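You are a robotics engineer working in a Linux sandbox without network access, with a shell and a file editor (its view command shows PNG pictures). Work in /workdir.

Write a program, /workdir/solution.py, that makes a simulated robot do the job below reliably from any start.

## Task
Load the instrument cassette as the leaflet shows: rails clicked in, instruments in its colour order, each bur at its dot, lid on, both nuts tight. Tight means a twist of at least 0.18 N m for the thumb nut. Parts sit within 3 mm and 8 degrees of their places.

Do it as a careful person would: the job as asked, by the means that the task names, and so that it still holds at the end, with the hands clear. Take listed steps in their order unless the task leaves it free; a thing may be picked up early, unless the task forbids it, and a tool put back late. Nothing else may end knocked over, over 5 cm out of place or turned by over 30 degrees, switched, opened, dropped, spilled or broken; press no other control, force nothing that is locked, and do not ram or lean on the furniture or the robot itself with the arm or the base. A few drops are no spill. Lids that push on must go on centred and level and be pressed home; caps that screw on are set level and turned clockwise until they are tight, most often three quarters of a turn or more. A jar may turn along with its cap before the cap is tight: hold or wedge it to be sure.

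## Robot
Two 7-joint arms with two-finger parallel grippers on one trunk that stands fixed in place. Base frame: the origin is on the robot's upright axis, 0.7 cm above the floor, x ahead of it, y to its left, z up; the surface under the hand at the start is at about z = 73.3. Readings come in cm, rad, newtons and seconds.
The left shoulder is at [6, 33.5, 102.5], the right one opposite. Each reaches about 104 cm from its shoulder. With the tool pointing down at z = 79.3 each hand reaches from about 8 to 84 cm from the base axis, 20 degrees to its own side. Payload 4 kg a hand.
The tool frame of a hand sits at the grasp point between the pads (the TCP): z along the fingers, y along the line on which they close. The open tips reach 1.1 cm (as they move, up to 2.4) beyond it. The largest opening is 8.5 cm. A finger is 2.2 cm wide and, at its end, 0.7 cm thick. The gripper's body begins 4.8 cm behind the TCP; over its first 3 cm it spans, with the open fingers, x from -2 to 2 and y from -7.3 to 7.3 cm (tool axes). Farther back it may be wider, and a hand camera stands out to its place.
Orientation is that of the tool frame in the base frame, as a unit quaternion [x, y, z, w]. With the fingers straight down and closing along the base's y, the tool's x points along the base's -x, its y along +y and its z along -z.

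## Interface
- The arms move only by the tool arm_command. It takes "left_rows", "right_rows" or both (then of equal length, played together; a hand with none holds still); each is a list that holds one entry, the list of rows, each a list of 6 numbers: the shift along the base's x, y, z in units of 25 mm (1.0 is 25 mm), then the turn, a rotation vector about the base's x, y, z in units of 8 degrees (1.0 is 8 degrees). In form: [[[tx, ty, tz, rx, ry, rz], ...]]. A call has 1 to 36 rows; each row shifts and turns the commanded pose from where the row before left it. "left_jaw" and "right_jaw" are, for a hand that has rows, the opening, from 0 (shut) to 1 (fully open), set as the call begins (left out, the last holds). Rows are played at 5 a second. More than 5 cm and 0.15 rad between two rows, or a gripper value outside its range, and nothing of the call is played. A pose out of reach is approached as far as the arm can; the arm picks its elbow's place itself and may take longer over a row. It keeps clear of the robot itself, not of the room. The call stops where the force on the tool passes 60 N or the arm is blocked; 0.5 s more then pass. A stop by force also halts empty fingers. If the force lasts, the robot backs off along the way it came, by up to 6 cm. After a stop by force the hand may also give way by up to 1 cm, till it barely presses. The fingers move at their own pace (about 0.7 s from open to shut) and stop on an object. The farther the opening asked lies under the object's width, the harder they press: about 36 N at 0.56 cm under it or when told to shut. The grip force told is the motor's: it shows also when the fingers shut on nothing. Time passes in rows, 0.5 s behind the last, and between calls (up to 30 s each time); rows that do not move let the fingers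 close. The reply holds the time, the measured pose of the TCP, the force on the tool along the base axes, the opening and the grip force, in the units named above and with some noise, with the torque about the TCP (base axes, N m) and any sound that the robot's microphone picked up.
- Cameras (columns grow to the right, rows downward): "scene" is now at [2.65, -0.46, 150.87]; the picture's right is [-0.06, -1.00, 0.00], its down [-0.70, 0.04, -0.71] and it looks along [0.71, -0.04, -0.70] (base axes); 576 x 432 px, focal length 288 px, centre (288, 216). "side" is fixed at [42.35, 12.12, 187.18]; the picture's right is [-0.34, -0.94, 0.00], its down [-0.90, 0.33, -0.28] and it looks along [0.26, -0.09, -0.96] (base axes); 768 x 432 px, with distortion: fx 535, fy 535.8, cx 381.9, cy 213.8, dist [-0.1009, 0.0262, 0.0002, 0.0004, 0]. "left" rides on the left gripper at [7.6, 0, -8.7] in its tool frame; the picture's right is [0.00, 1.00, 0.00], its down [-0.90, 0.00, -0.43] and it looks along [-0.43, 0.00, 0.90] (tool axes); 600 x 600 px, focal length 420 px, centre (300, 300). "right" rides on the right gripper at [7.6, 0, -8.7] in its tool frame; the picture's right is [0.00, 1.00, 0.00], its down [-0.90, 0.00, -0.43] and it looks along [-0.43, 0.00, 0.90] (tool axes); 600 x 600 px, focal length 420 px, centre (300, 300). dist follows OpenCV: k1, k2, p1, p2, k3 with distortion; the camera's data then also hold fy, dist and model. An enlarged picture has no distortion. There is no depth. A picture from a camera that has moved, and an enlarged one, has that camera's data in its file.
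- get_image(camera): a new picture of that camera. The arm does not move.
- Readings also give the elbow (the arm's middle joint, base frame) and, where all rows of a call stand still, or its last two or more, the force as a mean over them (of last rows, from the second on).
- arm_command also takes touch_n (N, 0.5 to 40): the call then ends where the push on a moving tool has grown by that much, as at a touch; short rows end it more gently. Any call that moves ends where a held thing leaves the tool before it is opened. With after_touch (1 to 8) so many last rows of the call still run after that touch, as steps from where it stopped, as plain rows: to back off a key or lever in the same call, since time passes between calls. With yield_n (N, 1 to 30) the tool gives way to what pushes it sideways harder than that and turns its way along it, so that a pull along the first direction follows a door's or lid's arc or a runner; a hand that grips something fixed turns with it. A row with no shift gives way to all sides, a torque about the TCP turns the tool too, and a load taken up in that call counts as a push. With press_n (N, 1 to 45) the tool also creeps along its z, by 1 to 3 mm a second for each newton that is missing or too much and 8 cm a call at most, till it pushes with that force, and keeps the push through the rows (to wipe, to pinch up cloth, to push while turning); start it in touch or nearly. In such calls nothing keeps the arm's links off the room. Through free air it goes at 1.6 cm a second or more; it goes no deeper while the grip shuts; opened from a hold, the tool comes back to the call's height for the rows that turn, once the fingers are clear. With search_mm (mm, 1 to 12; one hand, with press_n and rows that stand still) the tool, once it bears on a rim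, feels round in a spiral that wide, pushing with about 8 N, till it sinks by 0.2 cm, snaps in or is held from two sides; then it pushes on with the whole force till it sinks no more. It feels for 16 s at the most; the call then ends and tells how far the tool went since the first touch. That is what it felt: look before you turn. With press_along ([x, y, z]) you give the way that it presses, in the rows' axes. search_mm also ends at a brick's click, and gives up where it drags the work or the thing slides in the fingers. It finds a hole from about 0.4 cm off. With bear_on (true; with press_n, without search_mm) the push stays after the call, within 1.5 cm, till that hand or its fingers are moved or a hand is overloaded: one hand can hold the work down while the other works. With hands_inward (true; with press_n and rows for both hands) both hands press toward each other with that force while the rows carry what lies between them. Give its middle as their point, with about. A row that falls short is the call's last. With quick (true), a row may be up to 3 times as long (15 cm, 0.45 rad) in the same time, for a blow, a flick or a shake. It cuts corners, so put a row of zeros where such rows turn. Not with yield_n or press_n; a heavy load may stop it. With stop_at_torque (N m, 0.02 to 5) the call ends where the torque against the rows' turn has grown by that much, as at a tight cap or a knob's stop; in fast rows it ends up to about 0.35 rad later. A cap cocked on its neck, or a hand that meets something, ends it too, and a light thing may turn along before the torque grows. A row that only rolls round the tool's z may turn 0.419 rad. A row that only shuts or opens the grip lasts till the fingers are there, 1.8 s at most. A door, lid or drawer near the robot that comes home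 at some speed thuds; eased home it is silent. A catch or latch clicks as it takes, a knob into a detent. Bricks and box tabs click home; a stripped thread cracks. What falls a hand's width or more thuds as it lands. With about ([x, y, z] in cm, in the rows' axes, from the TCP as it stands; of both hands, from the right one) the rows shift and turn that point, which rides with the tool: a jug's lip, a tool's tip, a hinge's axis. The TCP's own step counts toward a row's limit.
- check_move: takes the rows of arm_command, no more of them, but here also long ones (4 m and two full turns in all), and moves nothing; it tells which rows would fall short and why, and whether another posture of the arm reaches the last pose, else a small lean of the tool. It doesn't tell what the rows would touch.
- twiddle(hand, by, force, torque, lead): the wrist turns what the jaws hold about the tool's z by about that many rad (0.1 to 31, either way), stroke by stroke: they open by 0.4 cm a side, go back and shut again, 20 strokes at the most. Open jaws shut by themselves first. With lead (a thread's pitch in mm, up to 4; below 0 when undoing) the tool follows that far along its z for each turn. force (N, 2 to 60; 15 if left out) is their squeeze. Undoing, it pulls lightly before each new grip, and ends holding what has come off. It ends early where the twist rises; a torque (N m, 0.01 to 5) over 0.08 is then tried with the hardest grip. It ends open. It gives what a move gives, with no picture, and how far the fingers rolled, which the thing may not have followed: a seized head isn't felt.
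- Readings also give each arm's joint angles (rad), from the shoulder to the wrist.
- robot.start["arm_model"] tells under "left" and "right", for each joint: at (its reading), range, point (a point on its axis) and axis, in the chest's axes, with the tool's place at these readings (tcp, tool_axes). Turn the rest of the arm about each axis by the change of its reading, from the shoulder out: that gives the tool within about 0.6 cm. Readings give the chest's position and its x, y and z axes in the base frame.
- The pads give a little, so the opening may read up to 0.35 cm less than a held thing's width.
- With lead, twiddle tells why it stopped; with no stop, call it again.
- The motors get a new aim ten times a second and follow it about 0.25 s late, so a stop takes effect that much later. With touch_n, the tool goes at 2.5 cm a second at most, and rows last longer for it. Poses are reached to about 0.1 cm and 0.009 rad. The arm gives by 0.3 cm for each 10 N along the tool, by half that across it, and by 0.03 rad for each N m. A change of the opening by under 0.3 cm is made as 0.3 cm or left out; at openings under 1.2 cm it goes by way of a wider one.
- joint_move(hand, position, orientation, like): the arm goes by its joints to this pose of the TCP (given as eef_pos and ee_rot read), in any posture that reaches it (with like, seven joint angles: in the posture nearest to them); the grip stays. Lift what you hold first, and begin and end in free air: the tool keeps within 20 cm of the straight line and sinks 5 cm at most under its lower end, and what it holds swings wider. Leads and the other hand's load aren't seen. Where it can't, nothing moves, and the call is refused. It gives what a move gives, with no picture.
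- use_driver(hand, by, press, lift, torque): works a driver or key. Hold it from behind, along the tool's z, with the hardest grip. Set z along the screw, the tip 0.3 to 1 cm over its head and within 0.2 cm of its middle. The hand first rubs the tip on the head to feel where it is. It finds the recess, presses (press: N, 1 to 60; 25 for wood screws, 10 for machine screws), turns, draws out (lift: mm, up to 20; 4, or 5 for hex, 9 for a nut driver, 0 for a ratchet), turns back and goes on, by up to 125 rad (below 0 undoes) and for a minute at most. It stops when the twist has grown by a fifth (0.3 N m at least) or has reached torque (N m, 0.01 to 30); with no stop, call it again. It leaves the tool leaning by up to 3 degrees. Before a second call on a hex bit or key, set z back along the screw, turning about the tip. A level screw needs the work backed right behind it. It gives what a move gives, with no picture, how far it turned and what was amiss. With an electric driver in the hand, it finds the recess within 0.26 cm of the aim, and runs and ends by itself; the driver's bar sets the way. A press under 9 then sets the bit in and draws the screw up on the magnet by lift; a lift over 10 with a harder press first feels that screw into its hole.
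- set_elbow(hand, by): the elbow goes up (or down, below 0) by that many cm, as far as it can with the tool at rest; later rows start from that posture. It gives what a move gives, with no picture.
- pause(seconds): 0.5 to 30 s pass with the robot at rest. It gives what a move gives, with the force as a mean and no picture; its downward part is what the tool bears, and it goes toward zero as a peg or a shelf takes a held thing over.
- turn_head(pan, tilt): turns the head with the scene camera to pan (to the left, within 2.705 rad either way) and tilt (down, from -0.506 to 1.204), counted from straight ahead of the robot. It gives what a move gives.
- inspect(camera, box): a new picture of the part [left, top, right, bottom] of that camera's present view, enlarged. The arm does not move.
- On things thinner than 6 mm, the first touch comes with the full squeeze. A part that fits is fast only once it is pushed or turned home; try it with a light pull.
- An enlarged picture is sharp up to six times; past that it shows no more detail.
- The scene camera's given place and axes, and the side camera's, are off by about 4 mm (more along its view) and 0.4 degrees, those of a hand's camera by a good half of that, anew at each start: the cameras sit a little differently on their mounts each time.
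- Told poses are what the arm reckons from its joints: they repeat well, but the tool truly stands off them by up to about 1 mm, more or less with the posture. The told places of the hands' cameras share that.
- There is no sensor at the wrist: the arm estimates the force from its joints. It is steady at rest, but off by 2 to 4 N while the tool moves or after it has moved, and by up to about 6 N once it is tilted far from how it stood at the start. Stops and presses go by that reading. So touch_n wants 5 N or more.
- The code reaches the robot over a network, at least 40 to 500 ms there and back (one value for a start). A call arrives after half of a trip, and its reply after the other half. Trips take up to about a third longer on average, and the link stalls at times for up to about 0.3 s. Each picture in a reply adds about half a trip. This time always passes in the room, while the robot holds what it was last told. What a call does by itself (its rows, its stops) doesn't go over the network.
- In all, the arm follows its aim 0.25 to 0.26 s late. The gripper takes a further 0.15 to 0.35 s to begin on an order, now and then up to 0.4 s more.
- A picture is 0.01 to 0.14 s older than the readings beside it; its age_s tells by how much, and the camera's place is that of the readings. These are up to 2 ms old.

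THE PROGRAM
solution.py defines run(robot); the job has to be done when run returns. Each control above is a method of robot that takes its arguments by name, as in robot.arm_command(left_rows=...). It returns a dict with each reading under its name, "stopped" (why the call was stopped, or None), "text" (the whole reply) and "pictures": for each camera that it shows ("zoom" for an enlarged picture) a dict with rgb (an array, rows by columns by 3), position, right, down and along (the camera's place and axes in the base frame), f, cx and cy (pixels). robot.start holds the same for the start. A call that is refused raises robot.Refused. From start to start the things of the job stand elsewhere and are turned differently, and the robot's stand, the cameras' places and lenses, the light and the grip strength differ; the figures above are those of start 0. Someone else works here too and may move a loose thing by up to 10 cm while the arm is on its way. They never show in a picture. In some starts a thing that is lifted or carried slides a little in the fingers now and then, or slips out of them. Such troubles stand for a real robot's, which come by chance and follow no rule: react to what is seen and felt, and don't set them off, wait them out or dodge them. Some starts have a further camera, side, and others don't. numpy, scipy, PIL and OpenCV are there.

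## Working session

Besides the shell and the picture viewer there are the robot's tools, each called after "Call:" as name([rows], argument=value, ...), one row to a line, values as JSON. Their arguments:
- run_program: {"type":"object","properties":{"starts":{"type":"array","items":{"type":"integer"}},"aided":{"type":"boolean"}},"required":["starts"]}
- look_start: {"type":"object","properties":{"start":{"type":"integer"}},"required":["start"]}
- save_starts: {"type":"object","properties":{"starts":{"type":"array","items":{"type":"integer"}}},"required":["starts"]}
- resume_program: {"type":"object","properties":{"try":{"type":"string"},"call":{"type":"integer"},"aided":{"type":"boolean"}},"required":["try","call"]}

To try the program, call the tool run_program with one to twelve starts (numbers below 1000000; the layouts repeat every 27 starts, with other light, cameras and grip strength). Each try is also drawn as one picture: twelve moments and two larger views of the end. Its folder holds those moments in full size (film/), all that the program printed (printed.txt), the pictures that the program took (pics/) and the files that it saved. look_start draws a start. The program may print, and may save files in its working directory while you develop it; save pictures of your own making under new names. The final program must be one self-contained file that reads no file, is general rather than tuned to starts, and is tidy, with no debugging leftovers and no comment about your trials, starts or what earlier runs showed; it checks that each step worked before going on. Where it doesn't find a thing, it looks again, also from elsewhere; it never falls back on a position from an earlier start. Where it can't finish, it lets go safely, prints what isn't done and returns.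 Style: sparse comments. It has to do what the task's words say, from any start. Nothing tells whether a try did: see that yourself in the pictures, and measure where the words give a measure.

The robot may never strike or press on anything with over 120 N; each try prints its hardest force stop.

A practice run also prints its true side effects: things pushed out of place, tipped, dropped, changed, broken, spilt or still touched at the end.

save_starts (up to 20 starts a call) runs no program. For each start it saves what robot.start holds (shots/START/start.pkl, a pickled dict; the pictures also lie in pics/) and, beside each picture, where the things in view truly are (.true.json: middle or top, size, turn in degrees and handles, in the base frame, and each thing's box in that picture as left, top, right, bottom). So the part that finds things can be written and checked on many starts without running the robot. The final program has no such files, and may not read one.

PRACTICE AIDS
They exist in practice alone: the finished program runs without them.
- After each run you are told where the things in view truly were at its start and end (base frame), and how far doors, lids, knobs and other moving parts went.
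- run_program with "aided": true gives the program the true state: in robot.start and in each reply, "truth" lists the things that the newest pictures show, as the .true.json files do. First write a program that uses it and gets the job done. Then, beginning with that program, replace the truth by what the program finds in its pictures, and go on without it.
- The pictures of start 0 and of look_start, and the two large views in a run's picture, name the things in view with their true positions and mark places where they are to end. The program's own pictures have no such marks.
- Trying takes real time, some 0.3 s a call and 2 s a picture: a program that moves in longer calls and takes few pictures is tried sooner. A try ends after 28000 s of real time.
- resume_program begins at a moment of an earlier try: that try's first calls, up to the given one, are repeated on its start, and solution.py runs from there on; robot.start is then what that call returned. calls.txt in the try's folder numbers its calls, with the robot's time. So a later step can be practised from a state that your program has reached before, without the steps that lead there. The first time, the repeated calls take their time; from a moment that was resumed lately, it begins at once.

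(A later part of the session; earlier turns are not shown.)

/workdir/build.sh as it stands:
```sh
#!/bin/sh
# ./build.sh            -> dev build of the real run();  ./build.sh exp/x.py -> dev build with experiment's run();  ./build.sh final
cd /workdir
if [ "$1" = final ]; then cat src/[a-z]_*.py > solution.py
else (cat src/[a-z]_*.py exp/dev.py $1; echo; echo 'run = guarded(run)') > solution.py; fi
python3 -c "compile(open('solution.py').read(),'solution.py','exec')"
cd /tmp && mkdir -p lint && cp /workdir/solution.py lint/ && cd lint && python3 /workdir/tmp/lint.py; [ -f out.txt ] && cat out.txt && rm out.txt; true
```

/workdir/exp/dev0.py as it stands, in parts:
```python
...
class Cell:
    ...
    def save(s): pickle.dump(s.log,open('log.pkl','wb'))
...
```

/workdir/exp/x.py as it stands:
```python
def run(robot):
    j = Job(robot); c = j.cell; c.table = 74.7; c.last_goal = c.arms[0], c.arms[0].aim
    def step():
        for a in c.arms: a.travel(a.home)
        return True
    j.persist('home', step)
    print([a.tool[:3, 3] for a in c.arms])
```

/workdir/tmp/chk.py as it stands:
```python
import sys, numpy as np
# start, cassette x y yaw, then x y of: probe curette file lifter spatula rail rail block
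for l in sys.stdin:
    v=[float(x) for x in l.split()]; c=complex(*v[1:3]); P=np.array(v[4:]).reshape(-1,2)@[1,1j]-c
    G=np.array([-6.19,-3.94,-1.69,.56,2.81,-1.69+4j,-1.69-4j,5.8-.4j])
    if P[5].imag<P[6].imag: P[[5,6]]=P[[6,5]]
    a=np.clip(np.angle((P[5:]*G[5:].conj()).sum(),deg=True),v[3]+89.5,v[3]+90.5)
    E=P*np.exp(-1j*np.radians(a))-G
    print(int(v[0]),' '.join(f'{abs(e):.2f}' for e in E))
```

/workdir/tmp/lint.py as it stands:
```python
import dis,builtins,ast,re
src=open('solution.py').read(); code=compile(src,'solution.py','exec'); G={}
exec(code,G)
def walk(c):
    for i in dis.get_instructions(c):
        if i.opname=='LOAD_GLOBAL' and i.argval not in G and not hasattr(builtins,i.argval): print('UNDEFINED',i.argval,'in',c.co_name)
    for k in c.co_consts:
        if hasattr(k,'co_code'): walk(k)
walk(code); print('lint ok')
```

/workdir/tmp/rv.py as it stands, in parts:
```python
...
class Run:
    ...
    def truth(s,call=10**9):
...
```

View /workdir/runs/047_start201/film.png

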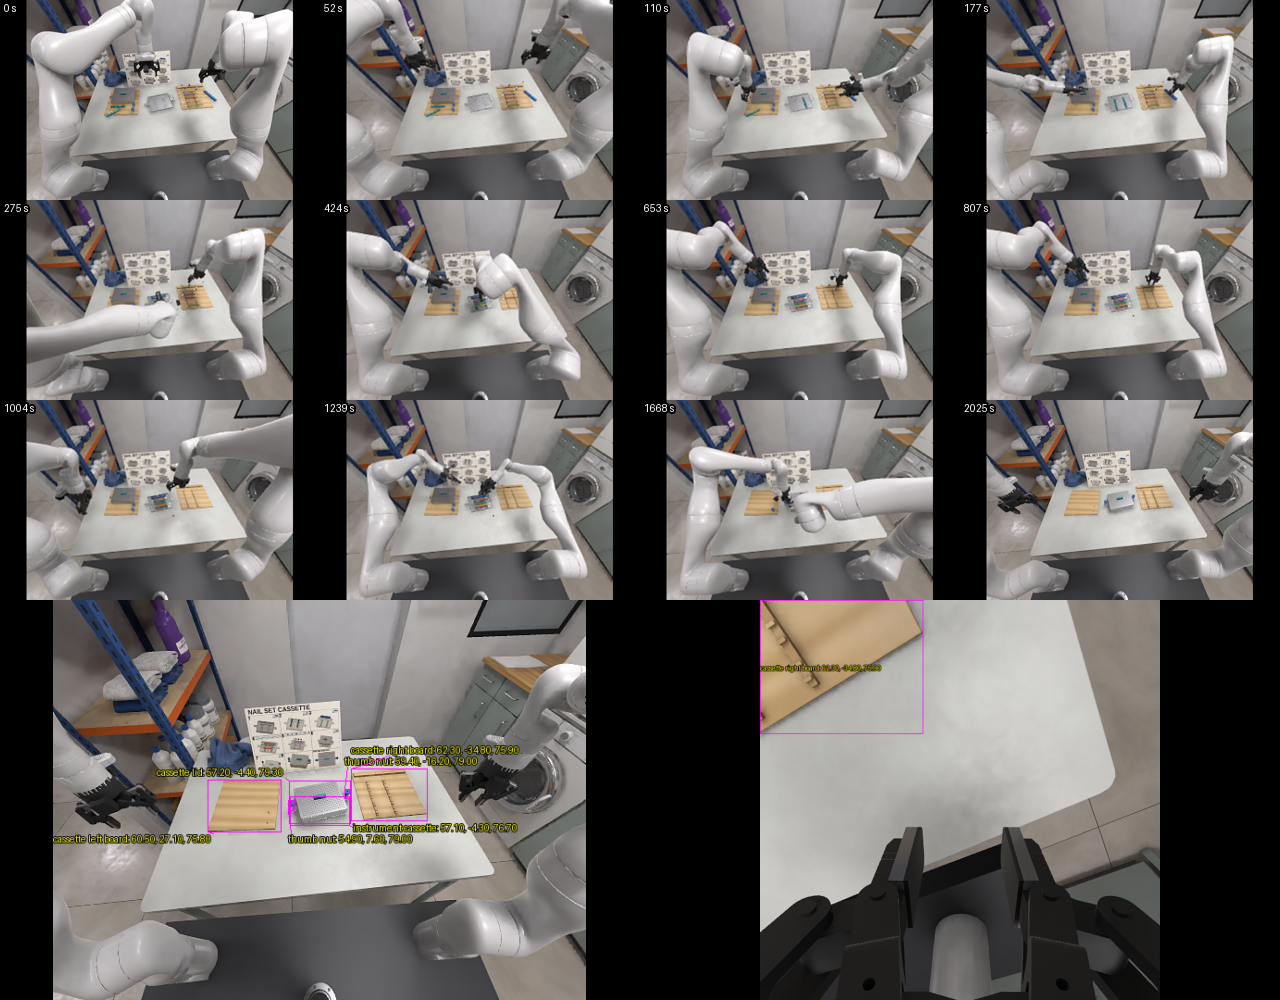

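```bash
cd /workdir && cat > tmp/sheet.py <<'EOF'
import sys, glob, re
from PIL import Image, ImageDraw
dirs=sorted(glob.glob(f'runs/{sys.argv[1]}_start*'))
S=400
A=Image.new('RGB',(4*S,(len(dirs)+3)//4*S)); B=A.copy()
for n,d in enumerate(dirs):
    calls=[l.split()[3] for l in open(d+'/calls.txt') if len(l.split())>3]
    pics=[p for p in sorted(glob.glob(d+'/pics/*.png'),key=lambda p:int(p.split('/')[-1].split('_')[0])) if '/000_' not in p]
    s=''.join('p' if c in('inspect','get_image') else '.' for c in calls)
    m=max(re.finditer('p+',s),key=lambda m:len(m.group()))
    k=s[:m.end()].count('p')
    for T,p in ((A,pics[k-4]),(B,pics[-2])):
        im=Image.open(p).convert('RGB').resize((S,S)); ImageDraw.Draw(im).text((4,4),d[-8:]+' '+p.split('/')[-1],fill='red')
        T.paste(im,(n%4*S,n//4*S))
    print(d,len(pics),s.count('p'),len(m.group()))
A.save('tmp/A.png');B.save('tmp/B.png')
EOF
python3 tmp/sheet.py 047
```

```text
runs/047_start200 300 300 48
runs/047_start201 375 375 48
runs/047_start202 330 330 48
runs/047_start203 327 327 48
runs/047_start204 318 318 48
runs/047_start205 312 312 48
runs/047_start206 316 316 48
runs/047_start207 290 290 48
runs/047_start208 307 307 48
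runs/047_start209 356 356 48
runs/047_start210 293 293 48
runs/047_start211 299 299 48
```

View /workdir/tmp/A.png

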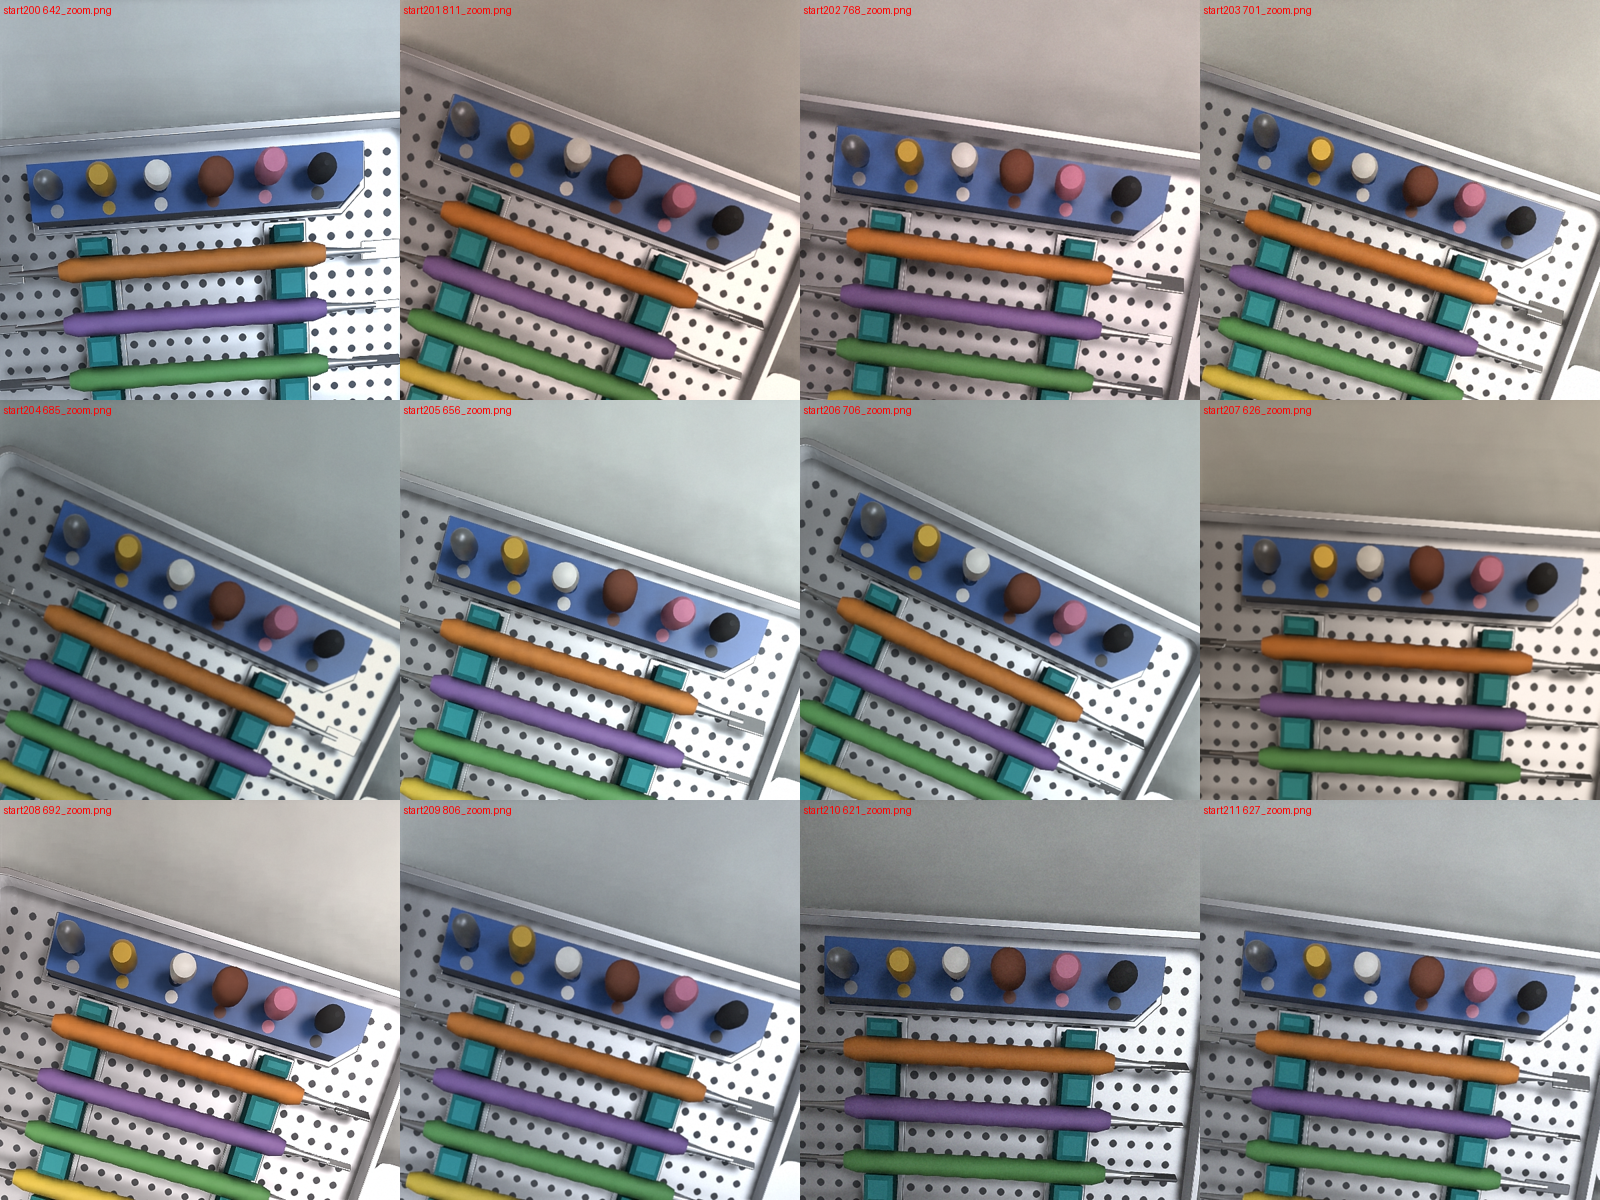

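View /workdir/tmp/B.png

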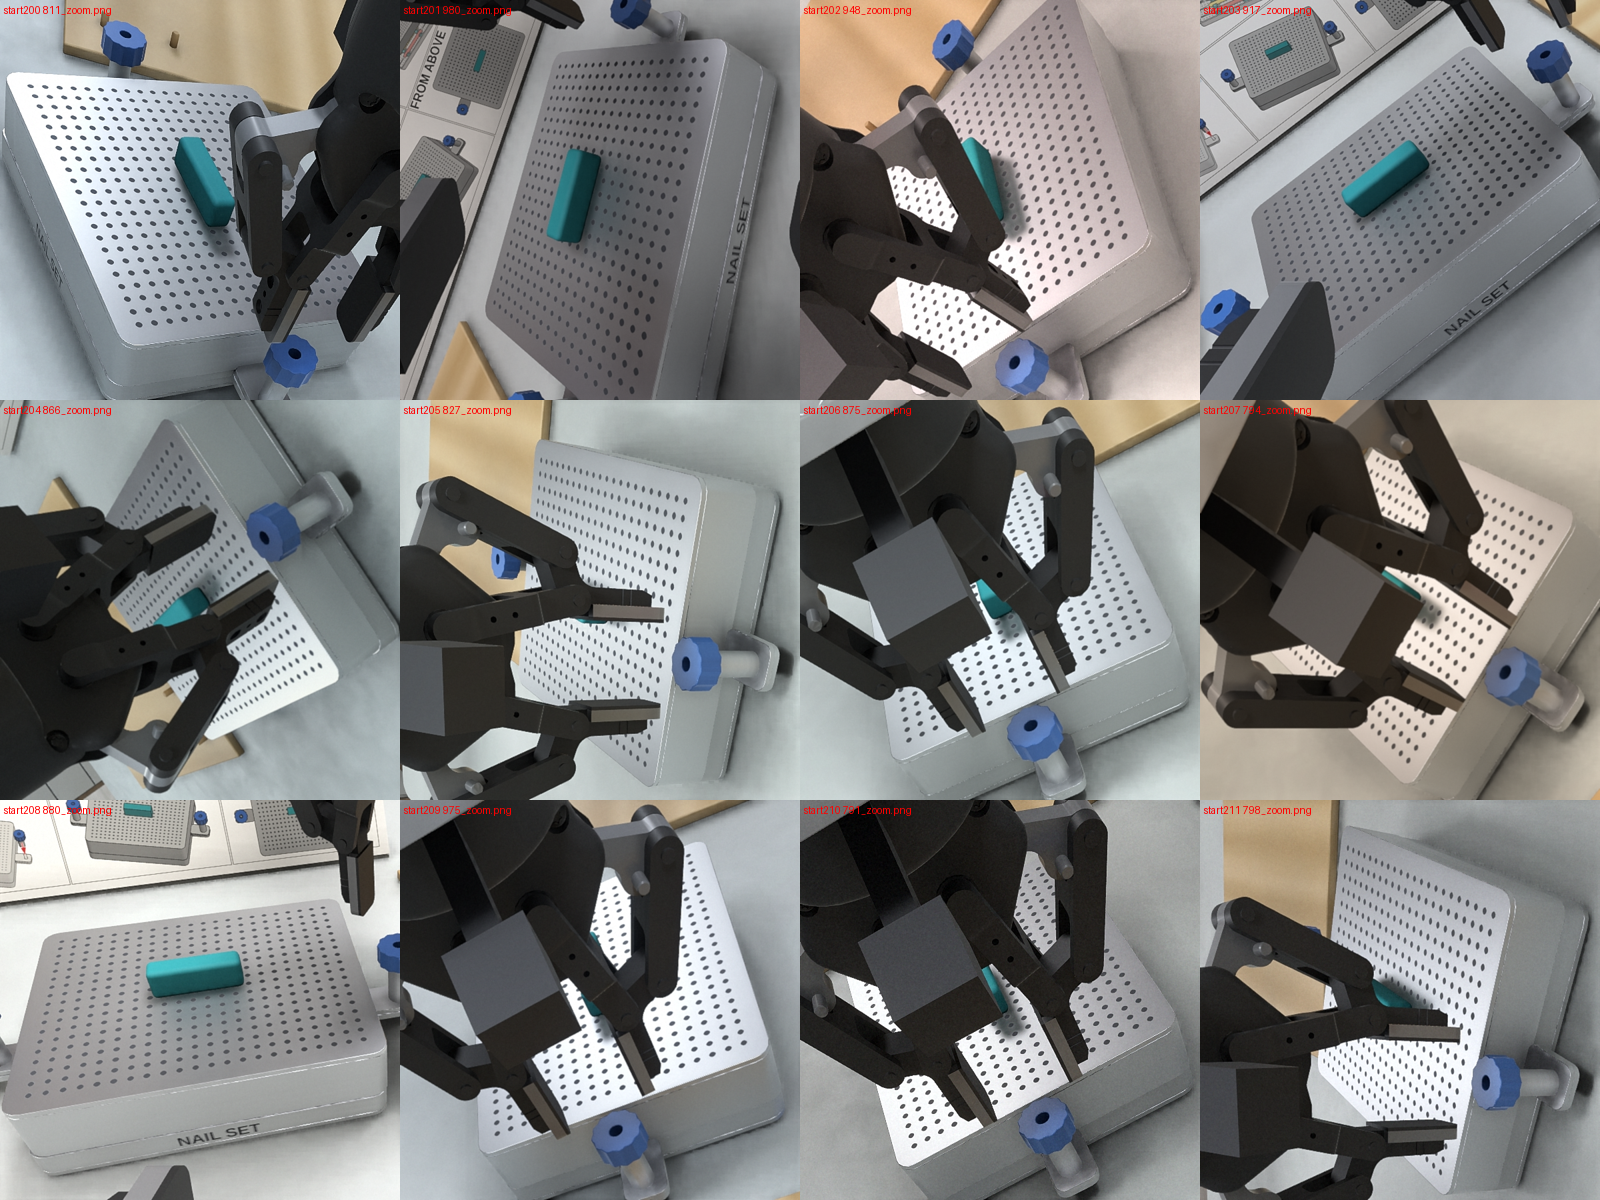

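```bash
cd /workdir; cat > tmp/tilts.py <<'EOF'
exec(open('tmp/rv.py').read())
A=[]
for d in sorted(glob.glob(f'runs/045_start*')+glob.glob('runs/040_start*')):
    R=Run(d[5:]); T=R.truth()
    A.append([T[n+' bur'][0]['tilt'] for n in ('tapered','diamond','ceramic','coarse sanding','fine sanding','polishing')])
print(np.array(A).T.astype(int))
EOF
python3 tmp/tilts.py; cat tmp/rv.py | head -40; grep -n 'pan\|^' runs/047_start209/printed.txt | head -3
```

```text
[[4 0 0 0 0 0 5 5 5 5 5 5 5 5 0 5 0 5 5 5 0 5 0 5]
 [5 0 0 0 0 0 0 5 5 0 5 5 5 0 0 5 0 0 5 0 5 0 5 0]
 [5 5 5 0 0 5 5 0 5 5 0 5 5 0 5 0 5 5 0 5 5 5 0 5]
 [0 0 0 0 5 0 0 5 0 0 0 0 5 3 0 5 0 5 0 5 5 0 5 0]
 [5 5 0 0 0 5 0 0 5 0 4 0 5 0 0 5 0 5 0 0 4 0 0 0]
 [5 0 0 0 0 0 5 0 5 0 0 0 0 3 5 0 0 0 0 0 0 5 5 0]]
# helpers on a run's recorded fits:  R=Run('011_start1'); R.view(id); R.show([fit numbers]); R.truth(call)
import sys,pickle,glob,os,json,time
sys.path.insert(0,'/workdir/tmp')
from dv import load,mont,stack
for f in sorted(glob.glob('/workdir/src/[a-z]_*.py')): exec(open(f).read())
np.set_printoptions(precision=2, suppress=True, linewidth=200)
import warnings; warnings.filterwarnings('ignore', 'Gimbal')
def vec(T): return None if T is None else np.r_[T[:3,3],Rotation.from_matrix(T[:3,:3]).as_euler('xyz',degrees=True)].round(2)
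def draw(view,items,blockers=(),crop=None,zoom=.6,dot=1):
    im=np.uint8(np.clip(view.rgb*180,0,255))[:,:,::-1].copy()
    for (shape,pose),col in zip(items,[(0,0,255),(0,255,0),(255,0,0)]*20):
        X,n,c=view.outline(shape,pose,blockers)
        for u in view.project(X): cv2.circle(im,tuple(np.int32(u.round())),dot,col,-1)
    if crop:
        shape,pose=items[0]; u=view.project(apply(pose,shape.points)); c=(u.max(0)+u.min(0))/2; r=min(np.ptp(u,axis=0).max()*zoom+10,max(im.shape)/2)
        im=cv2.resize(cv2.getRectSubPix(im,(int(2*r),)*2,tuple(map(float,c))),(crop,crop),interpolation=cv2.INTER_AREA)
    return im
NAMES={'grey bur':'tapered bur','gold bur':'diamond bur','white bur':'ceramic bur','brown bur':'coarse sanding bur','pink bur':'fine sanding bur','black bur':'polishing bur','lid':'cassette lid','bur block':'bur block','red instrument':'blunt probe','yellow instrument':'small curette','green instrument':'groove file','purple instrument':'edge lifter','orange instrument':'packing spatula'}
def unpack(bl): return [(Shape(*p),T) for p,T in bl]
class Run:
    def __init__(s,name):
        s.dir=f'/workdir/runs/{name}'; s.L=pickle.load(open(s.dir+'/log.pkl','rb')); s.F=pickle.load(open(s.dir+'/fits.pkl','rb'))
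        s.calls=[l for l in s.L if l[1] in('inspect','get_image')]
        fs=sorted(glob.glob(s.dir+'/pics/*.png'),key=lambda f:int(os.path.basename(f).split('_')[0]))
        s.files=fs[len(fs)-len(s.calls):]
        s.meta={}
        for f in s.F:
            for v in f['views']: s.meta.setdefault(v['id'],v)
    def view(s,i):
        m=i if isinstance(i,dict) else s.meta.get(i)
        if m is None:
            cam=s.calls[i][2]['camera']; j=min((j for j in s.meta if s.calls[j][2]['camera']==cam and j>4),key=lambda j:j)
            js=[j for j in s.meta if s.calls[j][2]['camera']==cam]; j=js[min(3,len(js)-1)]
            v0=View(load(s.files[j]),s.meta[j]['white']); v=View(load(s.files[i]),s.meta[j]['white'])
            v.pose=v.pose@inv(v0.pose)@s.meta[j]['pose']; st=s.calls[i][4]
            v.blockers=[(gripper(st[h+'_gripper_width']),frame(Rotation.from_quat(st[h+'_ee_rot']),st[h+'_eef_pos'])) for h in('left','right')]
            return v
        v=View(load(s.files[m['id']]),m['white'],unpack(m['blockers'])); v.pose=m['pose']; return v
    def args(s,n):
        f=s.F[n]; return dict(shape=Shape(*f['shape']),pose=f['pose'],views=[s.view(v) for v in f['views']],spread=f['spread'],axes=f['axes'],blockers=unpack(f['blockers']))
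1:white bur: the right arm was stopped
2:white bur: the right arm was stopped
3:white bur: the fingers met something on the way to the white bur
```

```bash
cd /workdir && cat > tmp/strip.py <<'EOF'
import sys, glob, re
from PIL import Image, ImageDraw
d='runs/'+sys.argv[1]; t0,t1=map(float,sys.argv[2:4]); S=int(sys.argv[4]) if len(sys.argv)>4 else 200; step=int(sys.argv[5]) if len(sys.argv)>5 else 1
calls=[l.split() for l in open(d+'/calls.txt')]
calls=[c for c in calls if len(c)>3 and c[3] in('inspect','get_image')]
pics=[p for p in sorted(glob.glob(d+'/pics/*.png'),key=lambda p:int(p.split('/')[-1].split('_')[0])) if '/000_' not in p]
L=[(c,p) for c,p in zip(calls[len(calls)-len(pics):],pics) if t0<=float(c[1])<=t1][::step]
W=1600//S
A=Image.new('RGB',(W*S,(len(L)+W-1)//W*S))
for n,(c,p) in enumerate(L):
    im=Image.open(p).convert('RGB').resize((S,S)); ImageDraw.Draw(im).text((3,3),f"#{c[0]} {c[1]} {p.split('/')[-1][:-4]}",fill='red'); A.paste(im,(n%W*S,n//W*S))
A.save('tmp/A.png'); print(len(L))
EOF
python3 tmp/strip.py 047_start209 720 1150 130
```

```text
145
```

View /workdir/tmp/A.png

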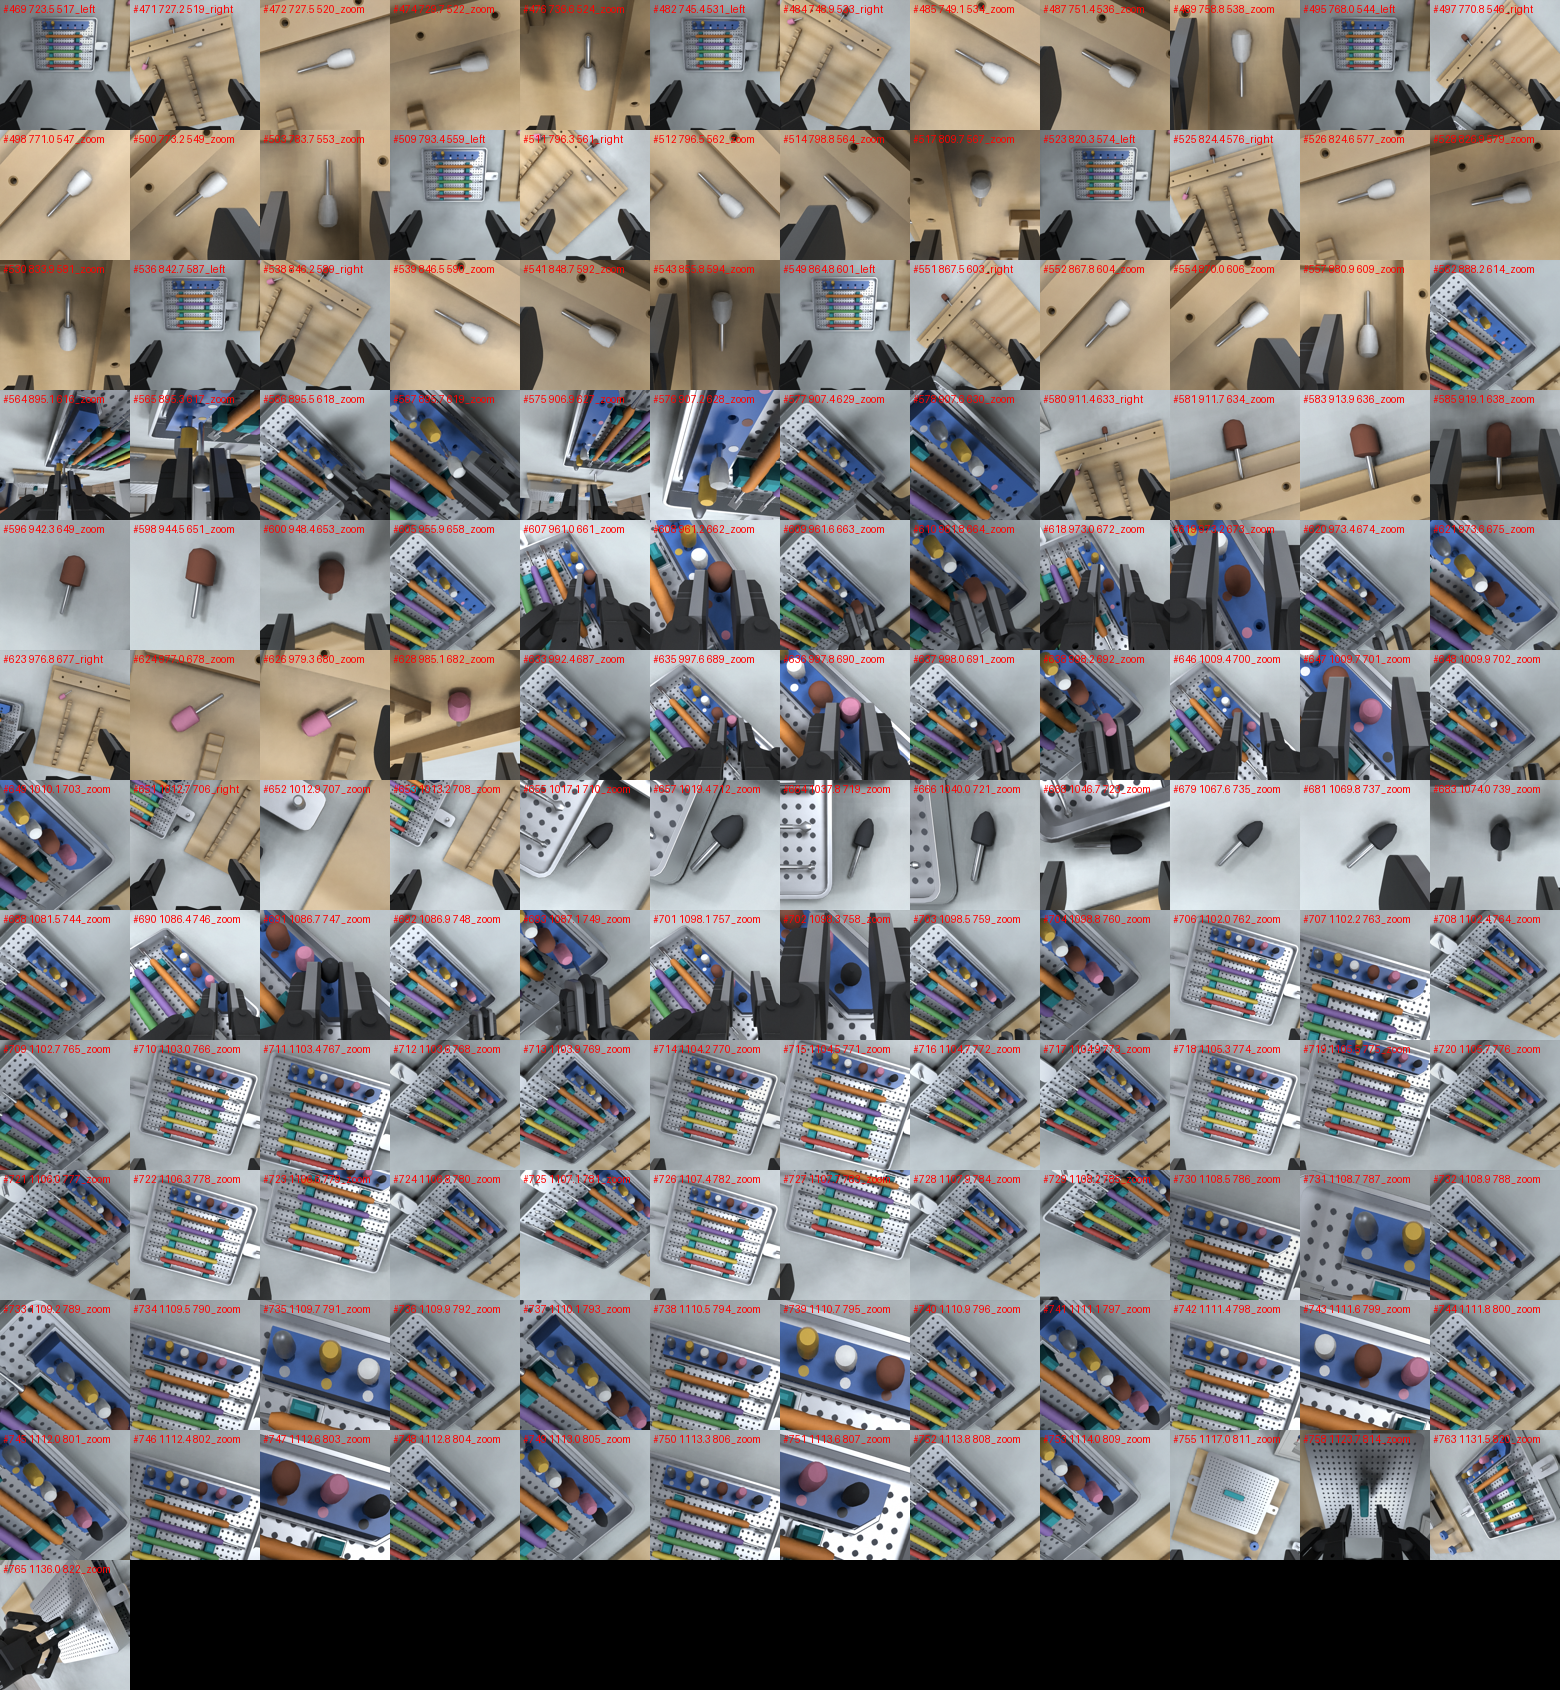

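```bash
cd /workdir && python3 tmp/strip.py 047_start209 560 722 200
```

```text
27
```

View /workdir/tmp/A.png

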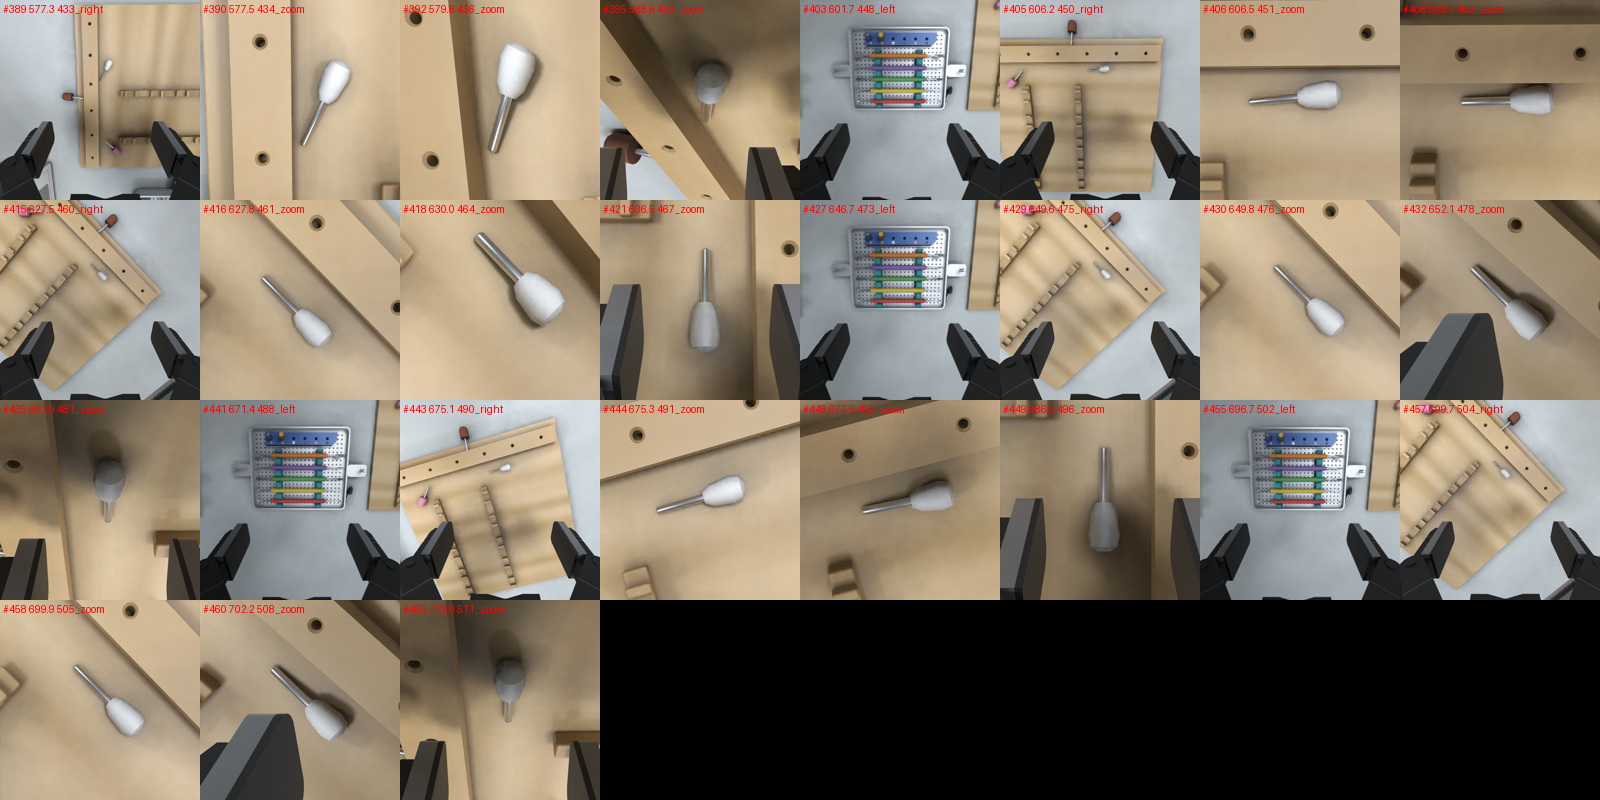

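```bash
cd /workdir && python3 tmp/strip.py 047_start209 490 577 160; cp solution.py tmp/solution_047.py; ./build.sh
```

```text
21
lint ok
```

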